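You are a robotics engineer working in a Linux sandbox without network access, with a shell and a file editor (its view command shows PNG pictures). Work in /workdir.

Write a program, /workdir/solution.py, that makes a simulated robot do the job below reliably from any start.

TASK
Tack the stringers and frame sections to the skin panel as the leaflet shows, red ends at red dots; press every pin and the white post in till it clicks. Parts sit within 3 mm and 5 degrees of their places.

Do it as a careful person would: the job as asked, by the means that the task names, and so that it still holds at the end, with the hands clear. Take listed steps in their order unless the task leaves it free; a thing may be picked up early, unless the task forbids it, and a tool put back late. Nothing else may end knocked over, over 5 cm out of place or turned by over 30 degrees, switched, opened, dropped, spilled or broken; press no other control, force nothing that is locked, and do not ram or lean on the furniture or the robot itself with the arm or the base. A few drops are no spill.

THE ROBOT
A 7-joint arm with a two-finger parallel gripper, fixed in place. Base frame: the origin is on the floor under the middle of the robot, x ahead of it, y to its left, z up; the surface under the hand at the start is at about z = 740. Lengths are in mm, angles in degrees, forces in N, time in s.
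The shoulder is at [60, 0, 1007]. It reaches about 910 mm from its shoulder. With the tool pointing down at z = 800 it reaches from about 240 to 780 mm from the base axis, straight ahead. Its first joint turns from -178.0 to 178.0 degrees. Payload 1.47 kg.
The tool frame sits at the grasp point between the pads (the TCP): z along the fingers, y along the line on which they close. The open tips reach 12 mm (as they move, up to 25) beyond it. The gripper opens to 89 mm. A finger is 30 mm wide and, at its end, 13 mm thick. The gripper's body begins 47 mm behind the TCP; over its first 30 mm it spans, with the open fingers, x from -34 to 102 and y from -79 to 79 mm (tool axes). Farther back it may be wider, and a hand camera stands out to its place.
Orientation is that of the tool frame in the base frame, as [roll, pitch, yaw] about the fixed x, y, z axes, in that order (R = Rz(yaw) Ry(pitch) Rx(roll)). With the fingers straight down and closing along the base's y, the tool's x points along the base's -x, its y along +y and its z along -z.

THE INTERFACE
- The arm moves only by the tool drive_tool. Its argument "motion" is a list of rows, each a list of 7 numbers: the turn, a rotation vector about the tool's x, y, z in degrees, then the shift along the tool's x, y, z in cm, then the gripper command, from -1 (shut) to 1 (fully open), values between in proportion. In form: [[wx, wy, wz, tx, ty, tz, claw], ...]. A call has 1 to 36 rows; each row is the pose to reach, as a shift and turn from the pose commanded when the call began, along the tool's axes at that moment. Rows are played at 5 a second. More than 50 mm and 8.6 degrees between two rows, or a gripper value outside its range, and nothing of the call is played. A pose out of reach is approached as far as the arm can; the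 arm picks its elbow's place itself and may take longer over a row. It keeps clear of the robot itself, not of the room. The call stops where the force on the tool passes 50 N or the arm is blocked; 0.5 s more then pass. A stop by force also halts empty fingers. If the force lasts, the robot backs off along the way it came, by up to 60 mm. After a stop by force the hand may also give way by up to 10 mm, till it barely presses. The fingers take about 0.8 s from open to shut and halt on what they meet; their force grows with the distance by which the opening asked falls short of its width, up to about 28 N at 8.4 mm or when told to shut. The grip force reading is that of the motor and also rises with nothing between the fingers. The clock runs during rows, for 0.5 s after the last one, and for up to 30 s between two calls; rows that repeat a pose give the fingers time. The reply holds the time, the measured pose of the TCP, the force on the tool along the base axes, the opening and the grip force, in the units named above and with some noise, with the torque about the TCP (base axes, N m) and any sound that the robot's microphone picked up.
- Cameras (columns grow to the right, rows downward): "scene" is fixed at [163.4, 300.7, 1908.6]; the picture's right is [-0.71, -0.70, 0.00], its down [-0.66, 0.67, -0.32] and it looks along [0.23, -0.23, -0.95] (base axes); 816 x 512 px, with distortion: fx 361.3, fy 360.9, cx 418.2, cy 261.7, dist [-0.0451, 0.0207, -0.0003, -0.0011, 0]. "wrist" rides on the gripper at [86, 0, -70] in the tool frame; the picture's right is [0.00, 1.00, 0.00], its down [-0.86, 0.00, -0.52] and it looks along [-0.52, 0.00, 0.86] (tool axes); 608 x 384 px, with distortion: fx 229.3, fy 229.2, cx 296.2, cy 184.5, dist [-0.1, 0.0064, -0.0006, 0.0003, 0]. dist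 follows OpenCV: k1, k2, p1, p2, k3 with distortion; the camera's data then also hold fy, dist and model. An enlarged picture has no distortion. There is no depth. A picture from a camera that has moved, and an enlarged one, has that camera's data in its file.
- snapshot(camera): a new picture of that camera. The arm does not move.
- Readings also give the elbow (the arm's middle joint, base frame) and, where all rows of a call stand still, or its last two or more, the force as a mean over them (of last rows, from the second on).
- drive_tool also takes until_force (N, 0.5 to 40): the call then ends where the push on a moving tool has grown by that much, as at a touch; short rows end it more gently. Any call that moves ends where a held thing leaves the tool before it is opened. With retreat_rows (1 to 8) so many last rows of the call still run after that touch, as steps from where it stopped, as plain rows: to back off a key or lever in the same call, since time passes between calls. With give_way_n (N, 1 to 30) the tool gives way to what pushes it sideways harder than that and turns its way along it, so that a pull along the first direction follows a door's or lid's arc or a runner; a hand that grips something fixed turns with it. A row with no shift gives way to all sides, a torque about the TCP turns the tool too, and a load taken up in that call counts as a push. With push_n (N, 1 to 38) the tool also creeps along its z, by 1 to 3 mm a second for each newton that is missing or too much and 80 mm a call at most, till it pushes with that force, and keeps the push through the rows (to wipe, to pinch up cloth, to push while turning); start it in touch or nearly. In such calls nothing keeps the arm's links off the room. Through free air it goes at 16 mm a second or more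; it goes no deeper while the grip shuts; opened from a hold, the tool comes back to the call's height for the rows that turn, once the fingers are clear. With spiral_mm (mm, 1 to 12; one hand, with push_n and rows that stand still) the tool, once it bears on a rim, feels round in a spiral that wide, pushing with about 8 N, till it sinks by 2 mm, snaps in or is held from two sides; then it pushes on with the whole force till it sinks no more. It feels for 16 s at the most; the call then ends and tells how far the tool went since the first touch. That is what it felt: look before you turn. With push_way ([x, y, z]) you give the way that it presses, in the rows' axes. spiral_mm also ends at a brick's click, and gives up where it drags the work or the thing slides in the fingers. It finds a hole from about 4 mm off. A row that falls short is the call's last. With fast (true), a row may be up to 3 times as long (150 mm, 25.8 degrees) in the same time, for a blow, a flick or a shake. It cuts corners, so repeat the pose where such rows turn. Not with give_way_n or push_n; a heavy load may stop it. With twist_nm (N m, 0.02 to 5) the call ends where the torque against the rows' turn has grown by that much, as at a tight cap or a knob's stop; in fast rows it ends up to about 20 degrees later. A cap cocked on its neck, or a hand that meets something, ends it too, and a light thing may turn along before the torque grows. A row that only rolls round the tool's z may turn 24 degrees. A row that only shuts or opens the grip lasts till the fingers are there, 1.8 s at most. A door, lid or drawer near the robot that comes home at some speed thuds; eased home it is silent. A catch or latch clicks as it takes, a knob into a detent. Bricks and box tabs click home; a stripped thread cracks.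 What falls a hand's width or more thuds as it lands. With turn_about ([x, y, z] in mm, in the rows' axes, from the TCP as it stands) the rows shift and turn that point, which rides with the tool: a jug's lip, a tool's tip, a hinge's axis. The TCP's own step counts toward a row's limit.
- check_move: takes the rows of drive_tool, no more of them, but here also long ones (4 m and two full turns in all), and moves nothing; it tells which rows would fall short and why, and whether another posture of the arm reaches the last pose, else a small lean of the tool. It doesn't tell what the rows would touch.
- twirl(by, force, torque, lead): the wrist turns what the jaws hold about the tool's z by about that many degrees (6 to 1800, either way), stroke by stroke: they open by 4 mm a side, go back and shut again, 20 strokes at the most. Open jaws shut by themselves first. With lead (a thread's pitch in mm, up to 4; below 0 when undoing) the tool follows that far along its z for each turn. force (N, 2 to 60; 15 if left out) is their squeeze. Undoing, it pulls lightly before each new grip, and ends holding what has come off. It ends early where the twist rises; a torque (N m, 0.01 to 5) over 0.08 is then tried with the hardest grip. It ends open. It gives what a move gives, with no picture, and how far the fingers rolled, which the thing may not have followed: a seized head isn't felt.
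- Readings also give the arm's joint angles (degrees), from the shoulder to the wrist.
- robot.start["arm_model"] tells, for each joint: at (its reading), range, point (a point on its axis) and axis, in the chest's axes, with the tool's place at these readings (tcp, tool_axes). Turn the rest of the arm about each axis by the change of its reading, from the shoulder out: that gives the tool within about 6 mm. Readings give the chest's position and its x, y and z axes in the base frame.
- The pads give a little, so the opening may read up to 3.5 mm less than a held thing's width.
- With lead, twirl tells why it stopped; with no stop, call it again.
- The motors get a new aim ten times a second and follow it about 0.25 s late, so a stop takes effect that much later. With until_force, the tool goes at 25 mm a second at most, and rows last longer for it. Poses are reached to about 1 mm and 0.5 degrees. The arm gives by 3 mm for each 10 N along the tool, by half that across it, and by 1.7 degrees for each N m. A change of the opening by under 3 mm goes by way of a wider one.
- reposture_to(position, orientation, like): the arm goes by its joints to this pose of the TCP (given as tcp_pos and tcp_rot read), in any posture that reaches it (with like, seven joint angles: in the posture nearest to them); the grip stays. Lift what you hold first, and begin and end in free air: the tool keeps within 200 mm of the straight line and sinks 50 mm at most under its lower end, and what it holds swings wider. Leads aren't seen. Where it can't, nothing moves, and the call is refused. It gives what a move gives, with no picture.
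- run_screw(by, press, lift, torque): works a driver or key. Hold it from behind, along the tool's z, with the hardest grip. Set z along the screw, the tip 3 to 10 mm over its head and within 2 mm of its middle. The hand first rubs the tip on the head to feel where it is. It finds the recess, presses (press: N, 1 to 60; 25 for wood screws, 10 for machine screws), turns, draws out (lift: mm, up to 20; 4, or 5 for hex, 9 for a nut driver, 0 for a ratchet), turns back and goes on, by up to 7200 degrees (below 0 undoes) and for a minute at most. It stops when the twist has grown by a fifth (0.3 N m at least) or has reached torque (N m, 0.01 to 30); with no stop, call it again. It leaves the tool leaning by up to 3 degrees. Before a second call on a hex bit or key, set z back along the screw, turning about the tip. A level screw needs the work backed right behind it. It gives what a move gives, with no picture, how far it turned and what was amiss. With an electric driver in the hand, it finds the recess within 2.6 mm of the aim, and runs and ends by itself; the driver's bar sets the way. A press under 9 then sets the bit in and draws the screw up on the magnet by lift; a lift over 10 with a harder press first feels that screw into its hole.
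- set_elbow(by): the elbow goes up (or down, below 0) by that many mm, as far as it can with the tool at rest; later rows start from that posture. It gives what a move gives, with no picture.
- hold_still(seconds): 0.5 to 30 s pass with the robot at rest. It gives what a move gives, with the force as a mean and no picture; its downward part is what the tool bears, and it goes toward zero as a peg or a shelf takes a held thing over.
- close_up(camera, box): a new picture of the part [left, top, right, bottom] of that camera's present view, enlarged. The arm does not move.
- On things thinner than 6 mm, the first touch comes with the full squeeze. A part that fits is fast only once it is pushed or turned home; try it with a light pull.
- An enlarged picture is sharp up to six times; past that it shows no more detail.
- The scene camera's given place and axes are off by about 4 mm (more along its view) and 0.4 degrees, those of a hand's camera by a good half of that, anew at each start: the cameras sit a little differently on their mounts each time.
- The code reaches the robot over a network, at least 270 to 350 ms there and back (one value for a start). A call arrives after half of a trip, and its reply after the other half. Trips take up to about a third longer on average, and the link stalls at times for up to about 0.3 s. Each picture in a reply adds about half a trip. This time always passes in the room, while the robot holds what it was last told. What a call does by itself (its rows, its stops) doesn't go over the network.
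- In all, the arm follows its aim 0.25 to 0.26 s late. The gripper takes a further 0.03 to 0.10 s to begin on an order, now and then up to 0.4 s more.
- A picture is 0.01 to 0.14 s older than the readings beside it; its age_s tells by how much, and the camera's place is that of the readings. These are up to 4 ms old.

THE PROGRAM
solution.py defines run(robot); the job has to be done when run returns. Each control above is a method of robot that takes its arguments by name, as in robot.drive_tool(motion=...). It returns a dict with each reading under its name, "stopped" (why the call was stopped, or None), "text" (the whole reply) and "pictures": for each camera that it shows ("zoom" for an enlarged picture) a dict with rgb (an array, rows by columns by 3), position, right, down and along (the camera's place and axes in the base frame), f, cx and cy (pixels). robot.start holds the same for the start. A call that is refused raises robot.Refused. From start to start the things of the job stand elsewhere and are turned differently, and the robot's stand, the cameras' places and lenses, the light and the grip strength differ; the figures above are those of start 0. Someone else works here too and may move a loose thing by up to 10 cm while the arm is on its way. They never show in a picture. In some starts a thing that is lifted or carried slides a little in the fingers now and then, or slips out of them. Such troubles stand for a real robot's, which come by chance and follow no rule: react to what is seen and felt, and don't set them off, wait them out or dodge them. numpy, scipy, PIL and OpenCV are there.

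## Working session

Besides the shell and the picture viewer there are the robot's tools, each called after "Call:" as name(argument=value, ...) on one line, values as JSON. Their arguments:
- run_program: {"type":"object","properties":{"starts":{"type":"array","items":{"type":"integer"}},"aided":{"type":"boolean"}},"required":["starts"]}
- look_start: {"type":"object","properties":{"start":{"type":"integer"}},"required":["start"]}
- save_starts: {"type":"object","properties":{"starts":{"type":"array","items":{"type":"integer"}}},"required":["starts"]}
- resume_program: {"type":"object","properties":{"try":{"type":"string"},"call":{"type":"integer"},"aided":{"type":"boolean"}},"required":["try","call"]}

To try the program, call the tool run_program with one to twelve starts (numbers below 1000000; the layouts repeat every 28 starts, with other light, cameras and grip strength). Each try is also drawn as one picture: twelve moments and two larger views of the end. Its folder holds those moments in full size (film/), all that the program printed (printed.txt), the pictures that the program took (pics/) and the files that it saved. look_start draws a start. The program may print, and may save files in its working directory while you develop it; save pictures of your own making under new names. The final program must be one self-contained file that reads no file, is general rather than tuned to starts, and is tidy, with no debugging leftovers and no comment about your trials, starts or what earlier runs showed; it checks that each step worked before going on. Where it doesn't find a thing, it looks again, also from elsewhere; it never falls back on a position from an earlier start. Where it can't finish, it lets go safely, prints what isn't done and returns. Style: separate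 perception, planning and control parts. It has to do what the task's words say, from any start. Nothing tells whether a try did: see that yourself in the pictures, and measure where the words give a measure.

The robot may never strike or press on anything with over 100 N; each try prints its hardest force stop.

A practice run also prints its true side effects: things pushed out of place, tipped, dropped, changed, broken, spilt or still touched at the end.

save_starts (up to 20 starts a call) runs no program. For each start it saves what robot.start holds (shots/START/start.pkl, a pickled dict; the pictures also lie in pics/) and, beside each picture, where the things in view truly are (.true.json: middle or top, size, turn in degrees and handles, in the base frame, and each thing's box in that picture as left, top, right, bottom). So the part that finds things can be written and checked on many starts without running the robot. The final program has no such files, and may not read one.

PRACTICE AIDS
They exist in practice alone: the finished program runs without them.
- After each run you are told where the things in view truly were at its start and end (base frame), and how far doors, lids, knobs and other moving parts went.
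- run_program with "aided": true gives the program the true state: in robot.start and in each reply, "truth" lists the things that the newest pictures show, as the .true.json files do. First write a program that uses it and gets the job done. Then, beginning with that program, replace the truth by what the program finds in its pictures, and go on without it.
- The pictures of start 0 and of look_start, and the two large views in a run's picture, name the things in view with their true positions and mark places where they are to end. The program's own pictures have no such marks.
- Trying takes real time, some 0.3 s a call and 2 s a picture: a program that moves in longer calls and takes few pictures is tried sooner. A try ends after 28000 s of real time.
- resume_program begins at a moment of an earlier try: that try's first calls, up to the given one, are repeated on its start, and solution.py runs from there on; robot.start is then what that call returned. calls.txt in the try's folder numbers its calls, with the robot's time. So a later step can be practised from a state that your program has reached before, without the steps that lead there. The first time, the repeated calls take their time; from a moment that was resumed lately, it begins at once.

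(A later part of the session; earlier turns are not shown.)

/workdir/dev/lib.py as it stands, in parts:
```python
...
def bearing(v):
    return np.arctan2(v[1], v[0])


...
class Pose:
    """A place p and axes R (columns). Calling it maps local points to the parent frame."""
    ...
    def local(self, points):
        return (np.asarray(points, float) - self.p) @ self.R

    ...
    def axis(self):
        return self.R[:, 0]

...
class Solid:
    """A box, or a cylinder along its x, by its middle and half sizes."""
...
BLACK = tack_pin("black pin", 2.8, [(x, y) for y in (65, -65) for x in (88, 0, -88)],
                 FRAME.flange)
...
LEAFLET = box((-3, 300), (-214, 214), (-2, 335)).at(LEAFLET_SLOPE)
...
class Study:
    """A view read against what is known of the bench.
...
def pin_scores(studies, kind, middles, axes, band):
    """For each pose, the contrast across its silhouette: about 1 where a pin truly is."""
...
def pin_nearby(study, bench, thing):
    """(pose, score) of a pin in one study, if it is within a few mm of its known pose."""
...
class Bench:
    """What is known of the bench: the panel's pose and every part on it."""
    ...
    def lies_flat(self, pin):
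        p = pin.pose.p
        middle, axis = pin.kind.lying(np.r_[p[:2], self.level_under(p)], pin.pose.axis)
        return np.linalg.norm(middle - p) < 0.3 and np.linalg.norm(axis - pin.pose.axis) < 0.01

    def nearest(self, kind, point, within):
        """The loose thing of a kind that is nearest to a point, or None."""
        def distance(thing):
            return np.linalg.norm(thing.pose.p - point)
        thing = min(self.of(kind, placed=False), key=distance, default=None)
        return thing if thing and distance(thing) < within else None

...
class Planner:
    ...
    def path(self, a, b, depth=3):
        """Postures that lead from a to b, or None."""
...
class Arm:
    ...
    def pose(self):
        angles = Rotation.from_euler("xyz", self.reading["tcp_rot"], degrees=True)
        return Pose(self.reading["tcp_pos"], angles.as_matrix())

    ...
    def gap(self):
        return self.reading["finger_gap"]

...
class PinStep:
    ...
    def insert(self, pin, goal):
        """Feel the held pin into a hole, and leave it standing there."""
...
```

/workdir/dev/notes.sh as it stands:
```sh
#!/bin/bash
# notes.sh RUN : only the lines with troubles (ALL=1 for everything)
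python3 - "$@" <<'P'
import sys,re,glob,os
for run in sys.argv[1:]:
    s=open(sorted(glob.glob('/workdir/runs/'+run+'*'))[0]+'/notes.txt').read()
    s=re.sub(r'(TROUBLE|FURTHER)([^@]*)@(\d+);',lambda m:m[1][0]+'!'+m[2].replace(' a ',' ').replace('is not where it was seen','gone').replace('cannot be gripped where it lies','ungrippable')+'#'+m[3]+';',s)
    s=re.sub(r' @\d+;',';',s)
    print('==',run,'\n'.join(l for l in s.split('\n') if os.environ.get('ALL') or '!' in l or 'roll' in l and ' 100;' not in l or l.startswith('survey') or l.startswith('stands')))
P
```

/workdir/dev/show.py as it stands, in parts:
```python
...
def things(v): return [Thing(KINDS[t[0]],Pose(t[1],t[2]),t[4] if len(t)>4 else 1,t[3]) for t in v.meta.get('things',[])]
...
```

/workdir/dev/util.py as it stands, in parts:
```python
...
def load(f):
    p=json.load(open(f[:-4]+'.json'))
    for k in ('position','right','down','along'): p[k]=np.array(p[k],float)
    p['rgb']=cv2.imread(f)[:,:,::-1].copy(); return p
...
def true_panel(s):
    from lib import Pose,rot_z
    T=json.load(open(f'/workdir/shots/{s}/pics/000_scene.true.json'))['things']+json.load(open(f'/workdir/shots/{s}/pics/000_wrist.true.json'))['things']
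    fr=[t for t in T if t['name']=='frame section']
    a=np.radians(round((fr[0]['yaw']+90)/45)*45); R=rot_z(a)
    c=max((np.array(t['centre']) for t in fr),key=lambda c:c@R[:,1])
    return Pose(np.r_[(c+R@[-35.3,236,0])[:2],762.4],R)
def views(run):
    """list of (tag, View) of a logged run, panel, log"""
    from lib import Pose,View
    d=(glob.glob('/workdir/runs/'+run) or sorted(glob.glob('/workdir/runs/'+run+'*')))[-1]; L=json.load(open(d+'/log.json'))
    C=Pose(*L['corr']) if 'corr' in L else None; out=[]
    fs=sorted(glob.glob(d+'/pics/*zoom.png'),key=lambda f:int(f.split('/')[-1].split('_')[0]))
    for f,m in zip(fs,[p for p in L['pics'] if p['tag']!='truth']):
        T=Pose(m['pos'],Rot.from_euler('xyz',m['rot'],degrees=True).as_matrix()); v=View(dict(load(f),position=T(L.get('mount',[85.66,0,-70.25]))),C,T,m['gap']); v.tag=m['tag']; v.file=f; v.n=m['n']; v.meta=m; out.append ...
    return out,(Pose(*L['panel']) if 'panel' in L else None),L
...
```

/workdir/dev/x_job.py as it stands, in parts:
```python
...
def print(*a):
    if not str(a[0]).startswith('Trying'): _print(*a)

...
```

```bash
cd /workdir && grep -ohE "(strin|frame) [^;]*; grip [^;]*; bar [^;]*;( spiral [^;]*;)?" runs/04[46]_*/notes.txt | sed -E 's/^(strin|frame).*grip ([0-9.]+).*bar ([-0-9.]+) @[0-9]+;/\1 \2 \3/' | sort | awk '{printf "%s | ", $0}'; echo; cat > /tmp/a.py <<'P'
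import sys; sys.path.insert(0,'dev')
from lib import *; from util import *
for run,ns in (('046_start3',[497,498,499,503,504,506,507]),('046_start10',[494,495,501,502,503,505,559,560,565,566,568])):
    L=json.load(open(f'runs/{run}/log.json')); P=Pose(*L['panel']); print(run,P.p.round(2),np.degrees(bearing(P.axis)).round(2), true_panel(int(run[9:])).p.round(1))
    for c in L['calls']:
        if c['n'] in ns: print(c['n'],P.local(c['tcp_pos']).round(1),c['tcp_rot'],c['ft_torque'],c['contact_force'])
    for p in L['pics']:
        if p['tag']=='truth' and 500<p['n']<575:
            for t in p['truth']:
                if 'frame' in t['name']: print(p['n'],{k:t[k] for k in t if k in('centre','yaw','tilt')},P.local(t['centre']).round(1))
P
python3 /tmp/a.py
```

```text
frame 8.9 -0.1 | frame 9.1 0.4 | frame 9.1 5.1 spiral 3.3 @507; | frame 9.2 -0.5 | frame 9.2 -0.6 | frame 9.2 0.1 | frame 9.3 0.5 | frame 9.4 0.3 | frame 9.5 0.1 | frame 9.5 0.6 | frame 9.5 0.6 | frame 9.6 -0.1 | frame 9.6 0.3 | frame 9.6 0.3 | frame 9.6 1.2 | frame 9.6 5.0 spiral 3.7 @569; | frame 9.7 0.2 | frame 9.7 0.6 | frame 9.7 0.7 | frame 9.7 0.7 | frame 9.7 7.0 spiral -0.4 @503; | frame 9.8 0.2 | frame 9.8 0.5 | frame 9.8 5.4 spiral 3.1 @506; | frame 9.9 0.2 | frame 9.9 0.5 | strin 8.5 1.2 | strin 8.6 -0.5 | strin 8.6 0.3 | strin 8.6 0.4 | strin 8.6 1.0 | strin 8.7 -0.1 | strin 8.7 -0.1 | strin 8.7 -0.3 | strin 8.7 0.0 | strin 8.7 0.2 | strin 8.7 0.9 | strin 8.7 6.6 spiral -0.2 @99; | strin 8.8 0.5 | strin 8.8 0.9 | strin 8.8 1.1 | strin 8.8 1.3 | strin 8.8 11.9 spiral 2.7 @99; | strin 8.8 2.3 spiral 1.0 @122; | strin 8.8 3.4 spiral 2.0 @98; | strin 8.9 -0.3 | strin 8.9 -0.6 | strin 8.9 0.1 | strin 8.9 0.5 | strin 8.9 0.6 | strin 9.0 0.1 | strin 9.0 0.5 | strin 9.0 5.3 spiral -0.3 @101; | strin 9.0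 8.0 spiral 0.3 @71; | 
046_start3 [440.55  68.24 762.11] 0.01 [440.7  69.  762.4]
497 [  33.8 -291.8   11.5] [179.8, 0.0, 0.1] [0.0, 0.01, 0.0] [0.1, 0.0, -0.3]
498 [  33.8 -291.8   12.5] [179.6, 0.0, 0.1] [-0.06, -0.18, 0.01] [0.0, 1.3, 0.3]
499 [  35.1 -293.3   68.9] [179.8, -0.1, 0.1] [0.01, 0.02, 0.01] [-0.2, 0.2, -2.1]
503 [ -0.3 -41.4  51.3] [179.8, 0.0, 0.1] [0.02, -0.01, -0.02] [0.1, -0.6, -0.2]
504 [  0.  -41.5  39.5] [179.7, -0.1, 0.1] [-0.01, -0.07, 0.01] [0.7, 0.3, 0.5]
506 [  0.2 -41.3  38.3] [178.1, -0.2, -0.3] [0.0, -0.15, 0.19] [-10.3, 10.1, 10.1]
507 [  0.4 -41.2  37.8] [178.3, -0.1, -0.1] [-0.08, 0.33, 0.03] [-0.3, 0.3, 2.1]
508 {'centre': [440.0, 142.0, 782.0], 'yaw': -90.0, 'tilt': 0} [-0.5 73.8 19.9]
508 {'centre': [441.0, 12.0, 782.0], 'yaw': -90.0, 'tilt': 0} [  0.4 -56.2  19.9]
046_start10 [412.75 310.43 762.14] 45.06 [413.2 309.9 762.4]
494 [  33.7 -220.8   11.9] [-179.9, 0.3, 45.0] [0.02, -0.01, -0.03] [-0.4, -0.7, 0.2]
495 [  33.9 -221.2   13.7] [179.6, -0.1, 44.9] [0.12, -0.25, 0.0] [0.3, -0.5, 1.6]
501 [-1.  88.7 52.1] [179.9, 0.0, 45.0] [-0.01, 0.02, 0.04] [-0.3, 0.4, -1.7]
502 [-0.7 88.1 44.9] [179.6, 0.0, 45.0] [-0.02, 0.01, 0.02] [-0.3, 0.3, -1.5]
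503 [-0.8 88.3 39.8] [179.7, 0.0, 45.0] [-0.06, -0.07, 0.02] [-0.1, -2.3, -0.5]
505 [-1.4 88.4 37.3] [178.5, -0.3, 45.0] [0.0, -0.11, 0.12] [-0.6, 3.2, 5.5]
559 [  3.4 175.9  34.5] [-179.8, -0.1, 43.1] [-0.01, -0.01, 0.0] [1.0, -0.4, 0.3]
560 [  3.  175.7  35.5] [180.0, -0.1, 43.1] [-0.04, -0.16, -0.02] [0.9, -0.3, 0.3]
565 [ 0.5 87.9 52. ] [-179.8, -0.1, 45.1] [0.0, 0.0, -0.01] [-0.4, -0.3, -1.5]
566 [ 0.3 88.4 39.9] [179.9, -0.2, 45.0] [-0.05, -0.13, 0.03] [0.0, -2.3, -0.2]
568 [-0.2 88.8 38.1] [178.2, -0.2, 44.6] [0.05, -0.13, 0.19] [-2.9, -0.6, 6.9]
507 {'centre': [361.0, 362.0, 782.0], 'yaw': -45.0, 'tilt': 1} [-0.  73.1 19.9]
507 {'centre': [718.0, 144.0, 760.0], 'yaw': -45.0, 'tilt': 0} [  97.8 -333.6   -2.1]
540 {'centre': [300.0, 426.0, 782.0], 'yaw': -47.0, 'tilt': 0} [  2.2 161.4  19.9]
540 {'centre': [718.0, 144.0, 760.0], 'yaw': -45.0, 'tilt': 0} [  97.8 -333.6   -2.1]
570 {'centre': [361.0, 363.0, 782.0], 'yaw': -45.0, 'tilt': 1} [ 0.7 73.8 19.9]
570 {'centre': [718.0, 144.0, 760.0], 'yaw': -45.0, 'tilt': 0} [  97.8 -333.6   -2.1]
```

```bash
cd /workdir && cat src/30_study.py src/32_bars.py src/34_pins.py
```

```text
# ======================================================================================
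# Perception: what each pixel is likely to show
# ======================================================================================

STEEL, PAPER = "steel", "paper"


def ramp(value, low, high):
    return np.clip((value - low) / (high - low), 0, 1).astype(np.float32)


def tones(rgb):
    """Lightness, redness and yellowness on a log scale."""
    r, g, b = np.moveaxis(np.log(rgb + 6), -1, 0)
    return np.stack([(r + g + b) / 3, r - g, g - b], -1)


def first_hits(view, solids, floor):
    """For each pixel, the nearest point of the solids or the floor, and that solid's index."""
    rows, columns = view.rgb.shape[:2]
    rays = view.rays(np.mgrid[0.5:columns:2, 0.5:rows:2].T).astype(np.float32)
    reach = (floor - view.camera.p[2]) / np.minimum(rays[..., 2], -1e-3)
    which = np.full(reach.shape, -1.0, np.float32)
    for index, solid in enumerate(solids):
        near, far = 0.0, reach
        for axis, start, half in zip(solid.pose.R.T, solid.pose.local(view.camera.p), solid.half):
            rate = rays @ axis.astype(np.float32) + 1e-9
            a, b = float(-half - start) / rate, float(half - start) / rate
            near, far = np.maximum(near, np.minimum(a, b)), np.minimum(far, np.maximum(a, b))
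        hit = (near > 0) & (near < far)
        reach[hit], which[hit] = near[hit], index
    points = (view.camera.p + rays * reach[..., None]).astype(np.float32)
    return tuple(cv2.resize(image, (columns, rows), interpolation=cv2.INTER_NEAREST)
                 for image in (points, which))


class Study:
    """A view read against what is known of the bench.

    `likeness` holds, for each material, a picture from 0 (not it) to 1 (it), with NaN
    where the hand or a known thing of that colour is in the way. `relief` is the height
    of the known surface in each pixel.
    """

    def __init__(self, view, bench, ignore=()):
        self.view = view
        bars = [bar for bar in bench.bars(placed=False) if bar not in ignore]
        known = ([t for t in bench.things if t.placed and t not in ignore]
                 + [bar for bar in bars if bar.score > ROUGH_SCORE])
        vague = view.cover([box((-15 - bar.kind.half_length, 15 + bar.kind.half_length), (-35, 75),
                                (0, 45)).at(bar.pose).corners()
                            for bar in bars if bar.kind is FRAME and bar not in known])
        fixed = [s.at(bench.panel) for s in RACKS + [PANEL_BASE, bench.leaflet]
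                 + SURROUNDINGS[:2]]
        plates = [(s, t.kind) for t in known if isinstance(t.kind, BarKind) for s in t.solids]
        self.ground = Obstacles(fixed, bench.top)
        points, which = first_hits(view, fixed + [s for s, _ in plates], bench.top)
        x, y, z = np.moveaxis(bench.panel.local(points), -1, 0)
        self.scale = view.scale(points)
        self.pixels_per_mm = min(float(np.median(self.scale)), 6.0)

        hand = view.hand_mask()
        on_bench = ((BENCH_X[0] < x) & (x < BENCH_X[1]) & (BENCH_Y[0] < y) & (y < BENCH_Y[1]))
        wood = (which < 0) & on_bench
        skin = (which == len(RACKS)) & (abs(x) < SKIN_HALF[0]) & (abs(y) < SKIN_HALF[1])
        fixture = (which >= 0) & (which <= len(RACKS))
        rack_top = fixture & (which < len(RACKS)) & (z > RACK_Z - 1)
        stringers = np.isin(which - len(fixed),
                            [i for i, (_, kind) in enumerate(plates) if kind is STRINGER])
        on_bar = which >= len(fixed)
        self.foreign = hand | self.grown(~(wood | fixture | on_bar))
        self.relief = cv2.dilate(np.where(on_bar | (which <= len(RACKS)), points[..., 2], -1e3)
                                 .astype(np.float32), disc(2 * self.pixels_per_mm))
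        self.relief[hand] = 1e4

        self.tone = tones(cv2.GaussianBlur(view.rgb, (0, 0), 0.7))
        bare = wood & ~hand
        unclipped = bare & (view.rgb[..., 0] < 243)
        if unclipped.mean() > 0.08:
            bench.wood[1:] = np.median(self.tone[unclipped][::7, 1:], 0)
        if bare.mean() > 0.15:
            bench.wood[0] = np.median(self.tone[bare][::7, 0])
        plain = ~self.grown(~wood & ~skin)
        self.likeness = self.materials(self.tone - bench.wood, plain, skin, ~self.grown(~fixture))

        look_alike = {GOLD: self.foreign, BLACK: self.grown(~(wood | skin | rack_top)),
                      POST: self.foreign | self.grown(on_bar) | vague, STEEL: ~plain,
                      STRINGER: self.foreign | self.grown(stringers),
                      FRAME: self.grown(~(wood | skin | stringers))}
        for material, mask in look_alike.items():
            set_pins = view.cover([s.corners() for t in known for s in t.solids
                                   if isinstance(t.kind, PinKind) and material in (t.kind, STEEL)],
                                  2 * self.pixels_per_mm)
            image = self.likeness[material]
            image[hand | ((mask | set_pins) & (image > 0.15))] = np.nan

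    def redness(self):
        """A picture that is 1 well within red patches and falls to -1 at 12 mm from them."""
        red = is_red(self.view.rgb).astype(np.uint8)
        depth = (cv2.distanceTransform(red, cv2.DIST_L2, 3)
                 - cv2.distanceTransform(1 - red, cv2.DIST_L2, 3)) / self.scale
        return np.interp(depth, (-12, 0, 6), (-1, 0.4, 1)).astype(np.float32)

    def grown(self, mask):
        return cv2.dilate(mask.astype(np.uint8), disc(2 * self.pixels_per_mm)) > 0

    def materials(self, tone, plain, skin, unlike_wood):
        """Likeness pictures from the tones, which are taken against the wood's."""
        light, red, yellow = np.moveaxis(tone, -1, 0)
        not_green = np.maximum(ramp(red, -0.23, -0.16), ramp(-light, 1.4, 1.7))
        grey = ramp(-yellow, 0.05, 0.17) * ramp(-abs(red + 0.06), -0.16, -0.1)
        sooty = ramp(-light, 0.55, 1.05) * ramp(-yellow, -0.03, 0.1) * not_green
        brass = np.where(unlike_wood, ramp(yellow, -0.15, 0.05) * ramp(red, -0.09, -0.02),
                         ramp(yellow, 0.12, 0.42) * ramp(red, -0.04, 0.03))
        gleam = (cv2.morphologyEx(brass, cv2.MORPH_CLOSE, disc(3.8 * self.pixels_per_mm))
                 * ramp(light, -0.45, -0.25))
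        return {GOLD: np.maximum(brass, gleam),
                BLACK: (ramp(-light - 0.35 * skin, 0.35, 0.8) * not_green
                        * cv2.dilate(sooty, disc(2 * self.pixels_per_mm))),
                POST: grey * ramp(light + 0.45 * plain, -0.25, -0.05),
                STEEL: grey * ramp(light, -0.8, -0.5),
                PAPER: grey * ramp(light, -0.35, -0.15),
                STRINGER: ramp(yellow, 0.03, 0.11) * ramp(-red, 0.02, 0.07) * not_green,
                FRAME: grey * ramp(light, -1.2, -0.85)}

    def shows(self, points):
        """Whether each point is in the picture and not hidden by anything known."""
        return self.view.sample(self.relief, points, 1e4) < points[..., 2] + 3

    def frames(self, thing):
        """Whether all of a thing is within the picture and most of it is clear of the hand."""
        relief = self.view.sample(self.relief, thing.corners)
        return not np.isnan(relief).any() and (relief < 1e3).mean() > 0.8

    def shows_well(self, thing):
        return self.frames(thing) and self.shows(thing.corners + 2 * UP).mean() > 0.65


def average_likeness(studies, material, points, least):
    """Mean likeness over the last axis of some points, counting those that can be seen."""
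    total, count = 0.0, 0
    for study in studies:
        pixels = study.view.project(points)
        values = study.view.read(study.likeness[material], pixels)
        seen = (study.view.read(study.relief, pixels, 1e4) < points[..., 2] + 3) & ~np.isnan(values)
        total, count = total + np.where(seen, values, 0).sum(-1), count + seen.sum(-1)
    return total / np.maximum(count, least)


def find_leaflet(studies, panel):
    """The leaflet's solid in the panel frame, from where its white lower margin is."""
    half = LEAFLET_HALF_WIDTH
    edge = np.linspace(-half + 4, half - 4, 12)
    on = LEAFLET_SLOPE([(0, y, 4) for y in edge] + [(0, s * (half - 4), z) for s in (1, -1)
                                                    for z in (6, 12, 18)])
    off = np.array([(-5, y, 0) for y in edge] + [(x, s * (half + 6), 0) for s in (1, -1)
                                                 for x in (0, 3, 6)])
    x, y, angle = (a.ravel() for a in np.meshgrid(
        np.arange(222, 280, 4), np.arange(-110, 111, 4), np.arange(-4.5, 4.6, 1.5) * DEG))
    middles = np.c_[x, y, np.full(len(x), BENCH_Z)][:, None]
    white = [average_likeness(studies, PAPER, panel(middles + points @ rot_z(-angle)), 12)
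             for points in (on, off)]
    fit = white[0] - white[1]
    if fit.max() < 0.5:
        return LEAFLET_ZONE
    best = fit > fit.max() - 0.02
    return LEAFLET.at(Pose(middles[best, 0].mean(0), rot_z(angle[best].mean())))
# ======================================================================================
# Perception: stringers and frame sections
# ======================================================================================

def bar_holes(studies, kind, pose, search):
    """(nominal, seen) pairs, in the bar's own frame, of its holes that the studies show."""
    pairs = []
    for study, (x, radius) in itertools.product(studies, kind.holes):
        hole = pose @ Pose([x, 0, kind.flange])
        if study.shows(hole.p[None])[0]:
            seen = find_hole(study.view, hole, radius, search, 0.4 * study.likeness[kind])
            if seen is not None:
                pairs.append(([x, 0], pose.local(seen)[:2]))
    return np.array(pairs).reshape(-1, 2, 2)


def fit_bar(studies, kind, pose):
    """Refine a bar's pose on its holes. Returns it and the number of holes that agree."""
    agreeing = 0
    for search in (7, 3):
        nominal, seen = bar_holes(studies, kind, pose, search).transpose(1, 0, 2)
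        if len(nominal) < 2 or np.ptp(nominal[:, 0]) < 80:
            return pose, 0

        def errors(x):
            return (nominal + x[:2] + nominal[:, ::-1] * x[2] / 100 - seen).ravel()
        x = least_squares(errors, np.zeros(3), loss="soft_l1", f_scale=0.3).x
        pose = pose.nudged([x[0], x[1], 0, 0, 0, x[2] / 100])
        agreeing = len(set(nominal[abs(errors(x)).reshape(-1, 2).max(1) < 1.2, 0]))
    return pose, agreeing


def fit_upright_bar(studies, bench, bar):
    """A bar's pose if all studies agree that it stands on its flange about there, else None."""
    flat = Pose([*bar.pose.p[:2], bench.level_under(bar.pose.p)], rot_z(bearing(bar.pose.axis)))
    pose, holes = fit_bar(studies[:1], bar.kind, flat)
    nominal, seen = bar_holes(studies[1:], bar.kind, pose, 3).transpose(1, 0, 2)
    if holes < 3 or (abs(seen - nominal).max(1) < 1.5).sum() < 3:
        return None
    return fit_bar(studies, bar.kind, pose)[0]


def bar_from_cap(studies, kind, cap):
    """The pose in which a bar runs from its red cap, and how much of its top is seen there."""
    angles, aside = (a.ravel() for a in np.meshgrid(np.arange(0, 360, 0.5) * DEG, [-3, 0, 3]))
    along = np.linspace(20, 2 * kind.half_length - 12, 30)
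    lines = ((cap + aside[:, None] * heading(angles + np.pi / 2))[:, None]
             + along[:, None] * heading(angles)[:, None])
    support = average_likeness(studies, kind, lines, 12)
    top = angles[support.argmax()]
    best = (support > support.max() - 0.05) & (abs(wrap(angles - top)) < 12 * DEG)
    rough = top + wrap(angles[best] - top).mean()
    return Pose(cap - rot_z(rough) @ kind.cap, rot_z(rough)), support.max()


def red_caps(study, bench):
    """Middle pixels of the red patches that are about as large as a bar's red end."""
    view = study.view
    dots = view.cover([level_grid(bench.panel @ Pose(dot), (-3, 3), (-3, 3), 6).reshape(-1, 3)
                       for dot in RED_DOTS], 2 * study.pixels_per_mm)
    for rows, columns in blobs(is_red(view.rgb) & ~study.foreign & ~dots):
        middle = np.array([columns.mean(), rows.mean()])
        if 50 < len(rows) / view.scale(view.on_level(middle, bench.top + 30)) ** 2 < 700:
            yield middle


def upright_bar(studies, bench, view, pixel):
    """The bar that stands on its flange with its red end at a pixel of a view, or None."""
    best, most = None, 2
    for kind, level in itertools.product((STRINGER, FRAME), (bench.top, bench.panel.p[2])):
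        cap = view.on_level(pixel, level + kind.height - 2) + 2 * UP
        pose, support = bar_from_cap(studies, kind, cap)
        if support < 0.6 or bench.level_under(pose.p) != level:
            continue
        for swing in (0, 2, -2):
            swung = Pose(cap) @ Pose(R=rot_z(swing * DEG)) @ Pose(-cap) @ pose
            fitted, holes = fit_bar(studies, kind, swung)
            if holes > most:
                best, most = Thing(kind, fitted), holes
            if holes >= 4:
                break
    return best


def fallen_bar(studies, bench, view, pixel):
    """Roughly where a bar lies, any way up, with its red end at a pixel of a view, or None."""
    level = bench.level_under(view.on_level(pixel, bench.top + 30))
    cap = view.on_level(pixel, level + 20)
    own = [study for study in studies if study.view is view]
    options = [Thing(kind, *bar_from_cap(own, kind, cap)) for kind in (STRINGER, FRAME)
               if len(bench.of(kind)) < len(kind.places)]
    best = max(options, key=lambda bar: bar.score, default=None)
    if best is None or best.score < 0.6:
        return None
    return Thing(best.kind, best.pose.raised(level - best.pose.p[2]), ROUGH_SCORE)


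def note_bars(studies, bench):
    """Bring the bench's bars up to date with studies in which the loose ones are ignored."""
    for study, bar in itertools.product(studies, bench.bars(placed=False)):
        cap = bar.pose(bar.kind.cap)[None]
        if study.shows(cap)[0] and study.view.sample(study.redness, cap)[0] < 0:
            bench.forget(bar)

    def explains(bar, view, pixel):
        cap = bar.pose(bar.kind.cap - [(0, 0, 0), (4, 0, 10)])
        slack = 30 if bar.score == ROUGH_SCORE else 11
        return (np.linalg.norm(view.project(cap) - pixel, axis=1) < slack * view.scale(cap)).any()
    caps = [(study.view, pixel) for study in studies for pixel in red_caps(study, bench)]
    for finder, (view, pixel) in itertools.product((upright_bar, fallen_bar), caps):
        if not any(explains(bar, view, pixel) for bar in bench.bars()):
            bar = finder(studies, bench, view, pixel)
            if bar is not None and bench.may_lie(bar):
                bench.things.append(bar)
# ======================================================================================
# Perception: pins and the post
# ======================================================================================

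def pin_rim(kind):
    """Points round a pin's silhouette, one to a row.

    Columns: station along the pin, offset across it, bulge of the end face, the outward
    normal (along, across), the room inside, whether it is steel there, and a weight.
    """
    stations, radii = np.array(kind.outline, float).T
    rows = []
    for side in (1, -1):
        for s in np.r_[kind.head + 1.5, np.linspace(kind.head + 7, kind.shoulder - 1.5, 8)]:
            rows.append((s, side * np.interp(s, stations, radii), 0, 0, side, 5, 0, 1))
        for s in np.linspace(kind.shoulder + 3, kind.point - 4.5, 3):
            r = np.interp(s, stations, radii)
            rows.append((s, side * r, 0, 0, side, r, kind is not POST, 1))
        for end, s, r in ((-1, kind.head, kind.radius - 0.3),
                          (1, kind.shoulder, np.interp(kind.shoulder - 0.01, stations, radii))):
            for angle in np.radians((25, 45, 62) if end < 0 or kind is POST else (0, 45)):
                rows.append((s, side * r * np.sin(angle), end * r * np.cos(angle),
                             end * 0.95, side * 0.3 * np.sin(angle), 3, 0, 1.2))
    rows.append((kind.point - 0.7, 0, 0, 1, 0, 5, kind is not POST, 1))
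    return np.array(rows, float)


PIN_RIMS = {kind: pin_rim(kind) for kind in PIN_KINDS}


def pin_scores(studies, kind, middles, axes, band):
    """For each pose, the contrast across its silhouette: about 1 where a pin truly is."""
    s, across, bulge, out_along, out_across, room, steel, weight = PIN_RIMS[kind].T
    total, count = 0.0, 0.0
    for study in studies:
        sight = unit(middles - study.view.camera.p)
        sideways = unit(np.cross(axes, sight))
        lengthwise = np.cross(sight, sideways)
        radial = np.cross(sideways, axes)
        radial *= np.sign((radial * lengthwise).sum(1, keepdims=True))
        rim = middles[:, None] + np.c_[s, across, bulge] @ np.stack([axes, sideways, radial], 1)
        out = np.c_[out_along, out_across] @ np.stack([lengthwise, sideways], 1)
        wide = max(band, 2.4 / study.view.scale(middles[0]))
        both = np.stack([rim - out * np.minimum(wide, room)[:, None], rim + out * wide])
        pixels = study.view.project(both)
        values = np.where(steel > 0, study.view.read(study.likeness[STEEL], pixels),
                          study.view.read(study.likeness[kind], pixels))
        values[study.view.read(study.relief, pixels, 1e4) > both[..., 2] + 5] = np.nan
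        known = ~np.isnan(values)
        inside, outside = np.nan_to_num(values)
        total = total + (np.where(known[1], inside - outside, 0.5 * inside) * known[0]) @ weight
        count = count + known[0] @ weight
    return total / np.maximum(count, 0.6 * weight.sum() * len(studies))


def climb(studies, kind, middles, axes, constrain, stages, rng, tries=70):
    """Improve several poses at once by ever smaller random steps. Returns them and scores."""
    for size, band in stages:
        shifts, swings = rng.normal(size=(2, len(middles), tries, 3)) * size
        shifts[:, 0] = swings[:, 0] = 0
        m, a = constrain((middles[:, None] + shifts).reshape(-1, 3),
                         unit(axes[:, None] + swings / 16).reshape(-1, 3))
        scores = pin_scores(studies, kind, m, a, band).reshape(len(middles), tries)
        elite = np.argsort(-scores, 1)[:, :max(3, tries // 20), None]
        middles, axes = (np.take_along_axis(x.reshape(-1, tries, 3), elite, 1).mean(1)
                         for x in (m, a))
        middles, axes = constrain(middles, unit(axes))
    return middles, axes, pin_scores(studies, kind, middles, axes, stages[-1][1])


ROUGH_STAGES = [(3, 3), (2, 2.5), (1.3, 2), (0.8, 1.5)]
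FINE_STAGES = [(1, 1.5), (0.7, 1.2), (0.5, 1), (0.3, 0.8), (0.2, 0.8), (0.1, 0.8)]


def fit_pin(studies, kind, middles, axes, constrain):
    """The best (pose, score) that can be reached from some guesses, either way round."""
    rng = np.random.default_rng(0)
    middles, axes = constrain(middles, axes)
    best = np.argsort(-pin_scores(studies, kind, middles, axes, 3.0))[:5]
    middles, axes, scores = climb(studies, kind, middles[best], axes[best], constrain,
                                  ROUGH_STAGES, rng)
    middle, axis = middles[scores.argmax()], axes[scores.argmax()]
    middles = np.array([middle, middle + axis * (kind.head + kind.shoulder)])
    middles, axes, scores = climb(studies, kind, middles, np.array([axis, -axis]), constrain,
                                  FINE_STAGES, rng, 160)
    return pose_along(middles[scores.argmax()], axes[scores.argmax()]), scores.max()


def lying_on(bench, kind):
    """Constraint for a pin that lies flat."""
    def constrain(middles, axes):
        return kind.lying(np.c_[middles[:, :2], bench.level_under(middles)], axes)
    return constrain


def standing_in_hole(bench, kind):
    """Constraint for a pin that stands in a hole of a rack or of the work, not always home."""
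    holes = bench.panel([place.p for place in kind.rack_places + kind.places])

    def constrain(middles, axes):
        nearest = holes[np.linalg.norm(middles[:, None] - holes, axis=2).argmin(1)]
        return (nearest + np.clip(middles - nearest, (-2, -2, 0), (2, 2, 9)),
                np.zeros_like(axes) - UP)
    return constrain


def anywhere_on(bench, kind):
    """Constraint for a pin that may lean or stand: low, but not inside the bench top."""
    def constrain(middles, axes):
        level = np.hypot(axes[:, 0], axes[:, 1])
        lowest = np.max([r * level - s * axes[:, 2] for s, r in kind.outline], 0)
        return np.c_[middles[:, :2], np.clip(middles[:, 2], bench.top + lowest - 0.5,
                                             bench.top + 70)], axes
    return constrain


def pin_at(studies, bench, kind, pixels):
    """The best (pose, score) of a pin that covers some of these pixels of the last study."""
    rng, view = np.random.default_rng(1), studies[-1].view
    body = (kind.head + kind.shoulder) / 2

    def guesses(count, heights, steepness):
        seen = pixels[rng.integers(len(pixels), size=count)]
        axes = unit(heading(rng.uniform(0, 2 * np.pi, count)) + steepness[:, None] * UP)
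        return view.on_level(seen, heights[:, None]) - body * axes, axes
    level = bench.level_under(view.on_level(pixels.mean(0), bench.panel.p[2] + 6))
    best = fit_pin(studies, kind, *guesses(900, np.full(900, level + 6), np.zeros(900)),
                   lying_on(bench, kind))
    if best[1] > (0.72 if len(studies) == 1 else 0.85):
        return best
    middles, axes = guesses(4000, level + rng.uniform(5, 45, 4000),
                            np.tan(rng.uniform(-1.57, 1.57, 4000)))
    standing = standing_in_hole(bench, kind)
    near = np.linalg.norm(standing(middles, axes)[0] - middles, axis=1) < 10
    if near.any():
        best = max(best, fit_pin(studies, kind, middles[near], axes[near], standing),
                   key=lambda fit: fit[1])
    free = fit_pin(studies, kind, np.vstack([middles, best[0].p]), np.vstack([axes, best[0].axis]),
                   anywhere_on(bench, kind))
    return free if free[1] > best[1] + (0.15 if len(studies) == 1 else 0.06) else best


def find_pins(study, bench, kind):
    """The loose pins of a kind in a study, as Things."""
    view, found, scale = study.view, [], study.pixels_per_mm
    left = ((np.nan_to_num(study.likeness[kind]) > 0.5) & ~study.foreign).astype(np.uint8)
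    left = cv2.morphologyEx(left, cv2.MORPH_CLOSE, disc(1.5 * scale))
    for _ in range(14):
        cores = blobs(cv2.distanceTransform(left, cv2.DIST_L2, 3) > 4.3 * study.scale)
        if not cores:
            break
        pixels = np.stack(cores[0][::-1], 1)
        thing = Thing(kind, *pin_at([study], bench, kind, pixels))
        covered = view.cover([s.corners() for s in thing.solids], 1.5 * scale)
        if thing.score > 0.4 and covered[cores[0]].any():
            left[covered] = 0
            if all(np.linalg.norm(other.pose.p - thing.pose.p) > 9 for other in found):
                found.append(thing)
        else:
            core = np.zeros_like(left)
            core[cores[0]] = 1
            left[cv2.dilate(core, disc(4 * scale)) > 0] = 0
    return found


def pin_body(thing):
    """Points along the axis of a pin's thick part."""
    kind = thing.kind
    return thing.pose([(s, 0, 0) for s in np.linspace(kind.head + 5, kind.shoulder - 5, 9)])


def note_pins(study, bench):
    """Bring the bench's loose pins up to date with what a study shows."""
    def overlap(a, b):
        seen = study.view.project(np.array([pin_body(a)[4], pin_body(b)[4]]))
        return np.linalg.norm(seen[0] - seen[1]) < 10 * study.view.scale(a.pose.p)

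    for kind in PIN_KINDS:
        for old in filter(study.shows_well, bench.of(kind, placed=False)):
            sight = unit(study.view.camera.p - old.pose.p)
            if average_likeness([study], kind, pin_body(old) + 6 * sight, 1) < 0.3:
                bench.forget(old)
        if not bench.lacks(kind):
            continue
        for thing in filter(study.frames, find_pins(study, bench, kind)):
            rivals = [old for old in bench.of(kind, placed=False) if overlap(thing, old)]
            if bench.may_lie(thing) and (study.shows_well(thing) or not rivals):
                bench.forget(*rivals)
                bench.things.append(thing)


def pin_from_two_sides(studies, bench, thing):
    """(pose, score) of a pin that is about where it is thought to be, from several studies."""
    return pin_at(studies, bench, thing.kind, studies[-1].view.project(pin_body(thing)))


def pin_nearby(study, bench, thing):
    """(pose, score) of a pin in one study, if it is within a few mm of its known pose."""
    kind, pose = thing.kind, thing.pose
    if not bench.lies_flat(thing):
        return pose, pin_scores([study], kind, pose.p[None], pose.axis[None], 1.5)[0]
    middles, axes, scores = climb([study], kind, pose.p[None], pose.axis[None],
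                                  lying_on(bench, kind), ROUGH_STAGES[2:] + FINE_STAGES,
                                  np.random.default_rng(0), 160)
    return pose.aligned(pose_along(middles[0], axes[0])), scores[0]


def edge_field(view, kind, part, step):
    """Direction and strength of the edges about a held pin, whatever their colours.

    Rows run along the pin from 12 mm behind its head; `part` is its pose in the tool frame.
    Also returns how far each point lies inside the pin's outline.
    """
    along, across = np.meshgrid(np.arange(kind.head - 12, kind.point + 10, step),
                                np.arange(-9.5, 9.51, step), indexing="ij")
    points = part.p + along[..., None] * part.axis + across[..., None] * [0, 1, 0]
    patch = tones(view.sample(view.rgb, view.tool(points), 0.0)) * [1, 2, 2]
    lengthwise, sideways = np.gradient(cv2.GaussianBlur(patch, (0, 0), 0.2 / step), step, axis=(0, 1))
    field = ((lengthwise + 1j * sideways) ** 2).sum(-1)
    field /= abs(field) + 0.06
    depth = np.min([np.interp(along + shift, *np.array(kind.outline).T, 0, 0)
                    for shift in (-4, 0, 4)], 0) - abs(across)
    return np.dstack([field.real, field.imag]).astype(np.float32), depth


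def movement_in_hand(before, after, kind, part):
    """How a held pin has moved between two views; in doubt, the least that fits.

    Returns its slide, its swing about its ring, and how well its head and its point match.
    The post is held by both its collars and cannot swing, so its front collar tells all.
    """
    step, along, aside, shifts, matches = 0.1, 50, 20, [], []
    (old, depth), (new, _) = (edge_field(view, kind, part, step) for view in (before, after))
    old[(depth > 1.2) | (depth < -6)] = 0
    options = np.arange(-along, along + 1) * step
    windows = [(kind.head - 5, kind.head + 4, 45), (kind.shoulder - 4, kind.point + 3, 21)]
    for low, high, margin in [(kind.shoulder - 7, kind.point, 21)] * 2 if kind is POST else windows:
        first, last = (round((s - kind.head + 12) / step) for s in (low, high))
        pattern = old[first:last, margin:-margin]
        area = new[first - along:last + along, margin - aside:aside - margin]
        fit = cv2.matchTemplate(area, pattern, cv2.TM_CCORR).max(1) / (pattern ** 2).sum()
        best = (fit * (1 - 0.06 * abs(options))).argmax()
        shifts.append(options[best])
        matches.append(fit[best])
    sight = unit(part([kind.shoulder, 0, 0]) - before.tool.local(before.camera.p))
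    lever = (kind.shoulder - kind.head + 4) / np.tan(angle_between(sight, part.axis))
    return shifts[0], (shifts[1] - shifts[0]) / lever, *matches


def skew_in_hand(view, kind, part):
    """How far a held pin's point stands aside, along the tool's y; it pivots on its ring."""
    step = 0.1
    lengthwise_edges = -edge_field(view, kind, part, step)[0][..., 0]
    stations = np.r_[np.linspace(-12, -5, 8) + kind.shoulder,
                     np.linspace(kind.shoulder + 3, kind.point - 5, 16)]
    radii = np.interp(stations, *np.array(kind.outline).T)
    options = np.arange(-3.4, 3.41, step)
    middles = options[:, None] * (stations - kind.head) / (kind.point - kind.head)
    rows = np.round((stations - kind.head + 12) / step).astype(int)
    columns = np.round((middles + np.array([radii, -radii])[:, None] + 9.5) / step).astype(int)
    fit = lengthwise_edges[rows, np.clip(columns, 0, lengthwise_edges.shape[1] - 1)].mean((0, 2))
    fit = np.convolve(fit, np.hanning(11) / 5, "same")
    return options[fit.argmax()]
```

```bash
cd /workdir && sed -i "s|(glob.glob('/workdir/runs/'+run) or sorted(glob.glob('/workdir/runs/'+run+'\*')))\[-1\]|sorted(glob.glob('/workdir/runs/'+run+'*'))[0]|" dev/util.py && python3 dev/show.py 046_start12 3 0.6 690-722 && ALL=1 dev/notes.sh 046_start12 | sed -n 14,22p | cut -c1-250
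```

```text
black -55 -357 -16 63 S 2.0 0.2 62; grip 49.7; 
black -20 -280 -16 77 D 0.3 1.3 26; grip 14.2; T! move was stopped: the held thing left the tool; the commanded pose is now the measured one #463; F! black pin has left the fingers #464; 
black -125 -468 -16 79 D 0.3 0.4 26; grip 14.5; m -0.3 -0.9 41 49; in 6.0 3.5 -0.5; m -0.2 -1.3 38 9; press -0.5 snap; 
black 144 -453 -16 72 D 0.0 0.7 26; grip 14.3; m 1.9 -8.5 15 50; T! black pin has moved in the fingers #534; F! black pin has left the fingers #539; 
black -136 -198 -16 79 D 0.0 1.0 26; grip 14.3; m 0.1 -0.7 42 43; in 5.3 3.5 -1.0; m 0.2 -1.0 45 11; press 0.3 snap; 
black 241 -276 -16 80 D 0.3 1.5 26; grip 14.5; m 0.2 -0.8 42 85; in 5.3 3.5 0.7; m 0.2 -0.8 41 27; press -0.5 snap; 
black -189 -54 -16 66 S 0.2 0.5 26; grip 13.3; 
black -22 -280 -16 75 D 0.3 1.2 26; grip 14.2; m 0.3 -1.3 41 69; in 5.3 3.5 -0.4; m 0.4 -2.1 34 22; press -0.3 snap; 
black -10 200 -16 68 S 2.2 1.1 19; T! black pin gone #703; 
```

View /workdir/pics/a.png

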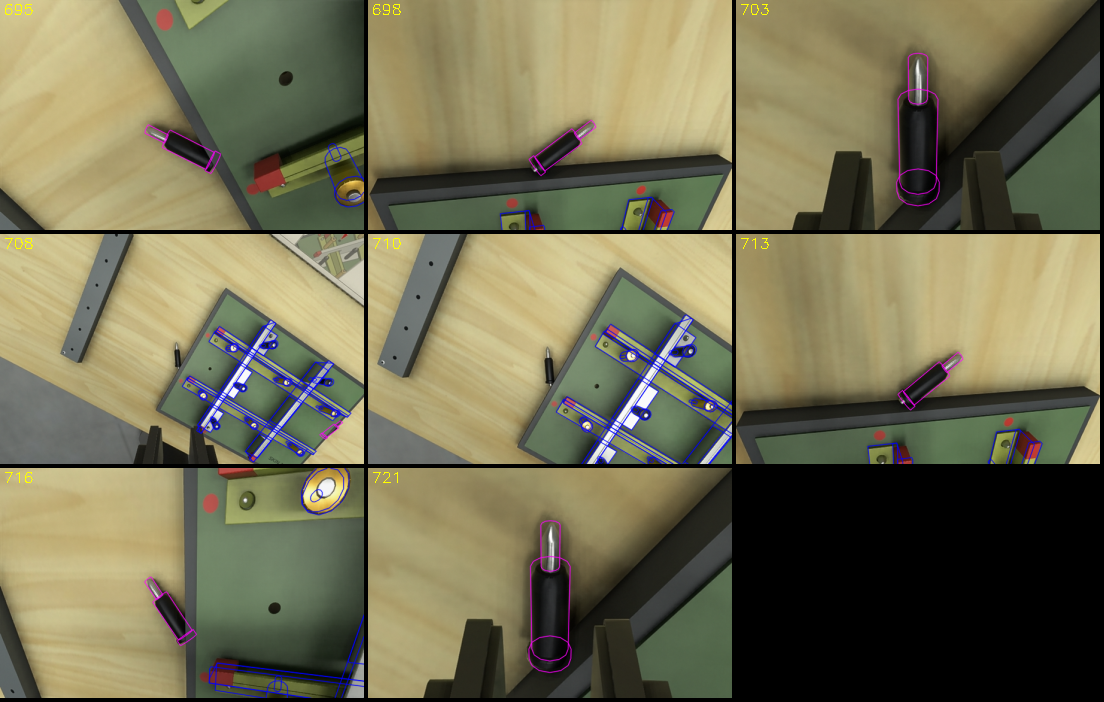

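```bash
cd /workdir && cat dev/t20.py | head -20; cat > /tmp/a.py <<'P'
import sys; sys.path.insert(0,'dev')
from lib import *; from util import *; from show import things
V,P,L=views('046_start12')
for v in V:
    if v.n in (703,721,838):
        b=Bench(P); b.leaflet=Solid(Pose(*L['leaflet']),LEAFLET.half); b.things=things(v)
        t=b.nearest(BLACK,P([-10,200,-16]),20); st=Study(v,b); pose,sc=pin_nearby(st,b,t); print(v.n,sc,pose.p-t.pose.p,t.pose.p,b.lies_flat(t),pin_scores([st],BLACK,t.pose.p[None],t.pose.axis[None],1.5))
P
python3 /tmp/a.py; python3 dev/show.py 046_start11 3 0.6 885-906 945-948 985-989
```

```text
import sys; sys.path.insert(0,'dev')
from lib import *; from util import *
KINDS={k.name:k for k in (STRINGER,FRAME,GOLD,BLACK,POST)}
WOOD={}
def bench_of(v,P,L,V=None):
    B=Bench(P); B.leaflet=LEAFLET.at(Pose(*L['leaflet'])@LEAFLET.pose.inverse()) if 'leaflet' in L else LEAFLET_ZONE
    B.things=[Thing(KINDS[t[0]],Pose(t[1],t[2]),(t+[1])[4],t[3]) for t in v.meta.get('things',[])]
    if id(L) not in WOOD:
        for w in V[6:16]: Study(w,B)
        WOOD[id(L)]=(B.wood.copy(),L)
    B.wood=WOOD[id(L)][0].copy()
    return B
def likes(S,mats):
    out=[]
    for m in mats:
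        l=S.likeness[m]; g=np.dstack([np.nan_to_num(l,nan=.5)*255,np.nan_to_num(l)*255,np.nan_to_num(l)*255]).astype(np.uint8); out.append(g)
    return out
if __name__=='__main__':
    rows=[]
    for run in ('042_start3','042_start6','042_start7','042_start8','042_start33'):
703 0.4192080339848601 [ 3.42705262e-01  6.57142244e-01 -3.94508442e-04] [501.42 268.69 746.05] True [0.59213095]
721 0.40422845617035374 [ 3.12431481e-01  1.05247535e+00 -3.94508442e-04] [501.41 268.43 746.05] True [0.57299516]
838 0.3939129647555625 [-1.65964888e+00 -2.98295496e-01 -3.94508442e-04] [501.37 268.99 746.05] True [0.58366471]
```

View /workdir/pics/a.png

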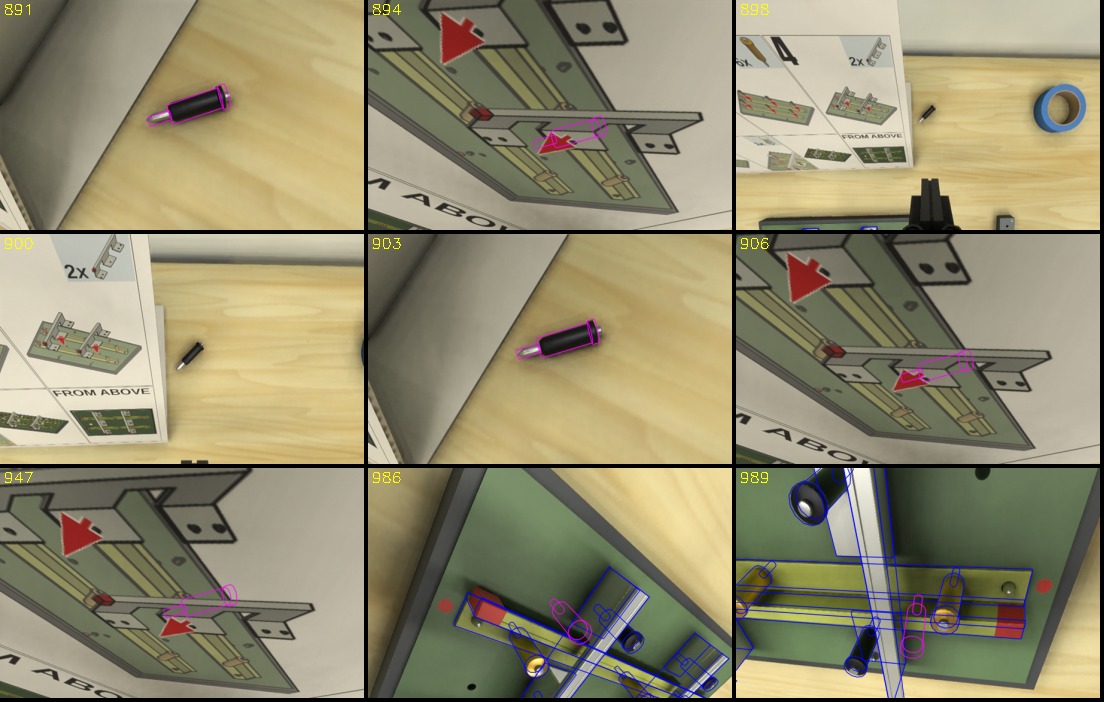

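```bash
cd /workdir && cat > dev/drops.py <<'P'
import sys,re; sys.path.insert(0,'dev')
from lib import *; from util import *
for d in sorted(sum([glob.glob(f'runs/{r}*') for r in sys.argv[1:]],[])):
    L=json.load(open(d+'/log.json'))
    if 'panel' not in L: continue
    P=Pose(*L['panel']); C=L['calls']
    held=False
    for i,c in enumerate(C):
        if c['finger_gap'] is None: continue
        prev=[x for x in C[:i] if x['finger_gap'] is not None][-1:] 
        if not prev: continue
        p=prev[0]
        left=(c['stopped'] or '').find('left the tool')>=0
        if left:
            tr=[x for x in L['pics'] if x['tag']=='truth' and x['n']>c['n']][:1]
            loose=[(np.linalg.norm(np.array(t['centre'][:2])-c['tcp_pos'][:2]),t) for t in (tr[0]['truth'] if tr else []) if ('pin' in t['name'] or 'post' in t['name']) and abs(t['centre'][2]-775)>1]
            g=max([j for j in range(i) if C[j]['finger_gap'] and C[j]['finger_gap']>p['finger_gap']+4])
            g=[x for x in C[g+1:] if x['finger_gap']][0]
            print(d[5:],c['n'],c['k'][:4],'dt',round(c['time']-g['time'],1),'grip',P.local(g['tcp_pos']).round().astype(int),'from',P.local(p['tcp_pos']).round().astype(int),'at',P.local(c['tcp_pos']).round().astype(int),'gap',p['finger_gap'],[ (t['name'][0],*P.local(t['centre']).round().astype(int).tolist()) for _,t in sorted(loose,key=lambda x:x[0])[:2]])
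P
python3 dev/drops.py 044 046
```

```text
044_start1 160 repo dt 1.4 grip [244 335  62] from [244 335  62] at [244 335  62] gap 8.3 [('g', 267, 345, -16), ('g', 126, 414, -16)]
044_start1 340 driv dt -20.2 grip [ 55 176  53] from [-51 279  63] at [-52 279  64] gap 0.0 [('g', -16, 431, -16), ('b', 172, -193, -16)]
044_start1 525 repo dt 1.0 grip [  36 -167  124] from [  36 -167  124] at [  36 -165  123] gap 0.1 [('b', -111, -293, -16), ('b', 236, -173, -16)]
044_start4 66 driv dt -17.5 grip [ 11 366 158] from [  9 248  63] at [ 10 249  64] gap 0.0 [('g', -4, 262, -16), ('g', -160, 176, -16)]
044_start4 147 repo dt 8.5 grip [-106  492    6] from [-36 311  80] at [ 34 133 101] gap 14.6 [('g', -4, 262, -16), ('g', 214, 185, -16)]
044_start4 730 driv dt -88.4 grip [ -30 -338  125] from [ -26 -259   60] at [ -26 -259   60] gap 0.0 []
046_start1 469 repo dt 1.2 grip [-67 278  61] from [-67 278  61] at [-67 279  61] gap 2.5 [('g', -33, 282, -16), ('b', 172, -193, -16)]
046_start1 591 driv dt -17.6 grip [  85 -449  112] from [ 170 -188   59] at [ 170 -188   60] gap 0.0 [('b', 170, -191, -16), ('b', -2, -62, 71)]
046_start10 169 driv dt 1.6 grip [-182  348   58] from [-182  348   58] at [-181  348   58] gap 0.2 [('w', -122, -198, -13), ('b', -151, -237, -16)]
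046_start10 539 repo dt -16.5 grip [-29 211 180] from [  4 187 123] at [  4 187 123] gap 0.0 [('b', 162, -180, -16), ('w', -122, -198, -13)]
046_start11 710 repo dt 5.8 grip [ 228 -239    4] from [ 228 -239   59] at [ 155 -261   66] gap 14.3 [('b', 363, -198, -16), ('b', 66, -474, -16)]
046_start11 841 repo dt 6.3 grip [-108 -491    4] from [-107 -492   60] at [-123 -480   59] gap 14.4 [('b', -130, -520, -16), ('b', 369, -192, -16)]
046_start12 463 repo dt 6.1 grip [ -47 -284    7] from [ -48 -284   62] at [  28 -159  115] gap 14.2 [('b', 28, -193, -16), ('b', -135, -198, -16)]
046_start12 540 driv dt -20.4 grip [-136 -175  110] from [-107  257   61] at [-107  257   61] gap 0.0 [('b', -9, 200, -16), ('b', 28, -193, -16)]
046_start3 168 repo dt 1.1 grip [202 275  59] from [202 275  59] at [202 275  59] gap 3.7 [('g', 238, 262, -16), ('g', 223, 364, -16)]
046_start3 759 driv dt -16.9 grip [  58 -271  110] from [  61 -260   63] at [  61 -260   63] gap 0.0 []
046_start6 124 repo dt 1.0 grip [ 33 252  97] from [ 33 252  97] at [ 34 252  97] gap 0.1 [('g', 57, 266, -16), ('g', -98, 420, -16)]
```

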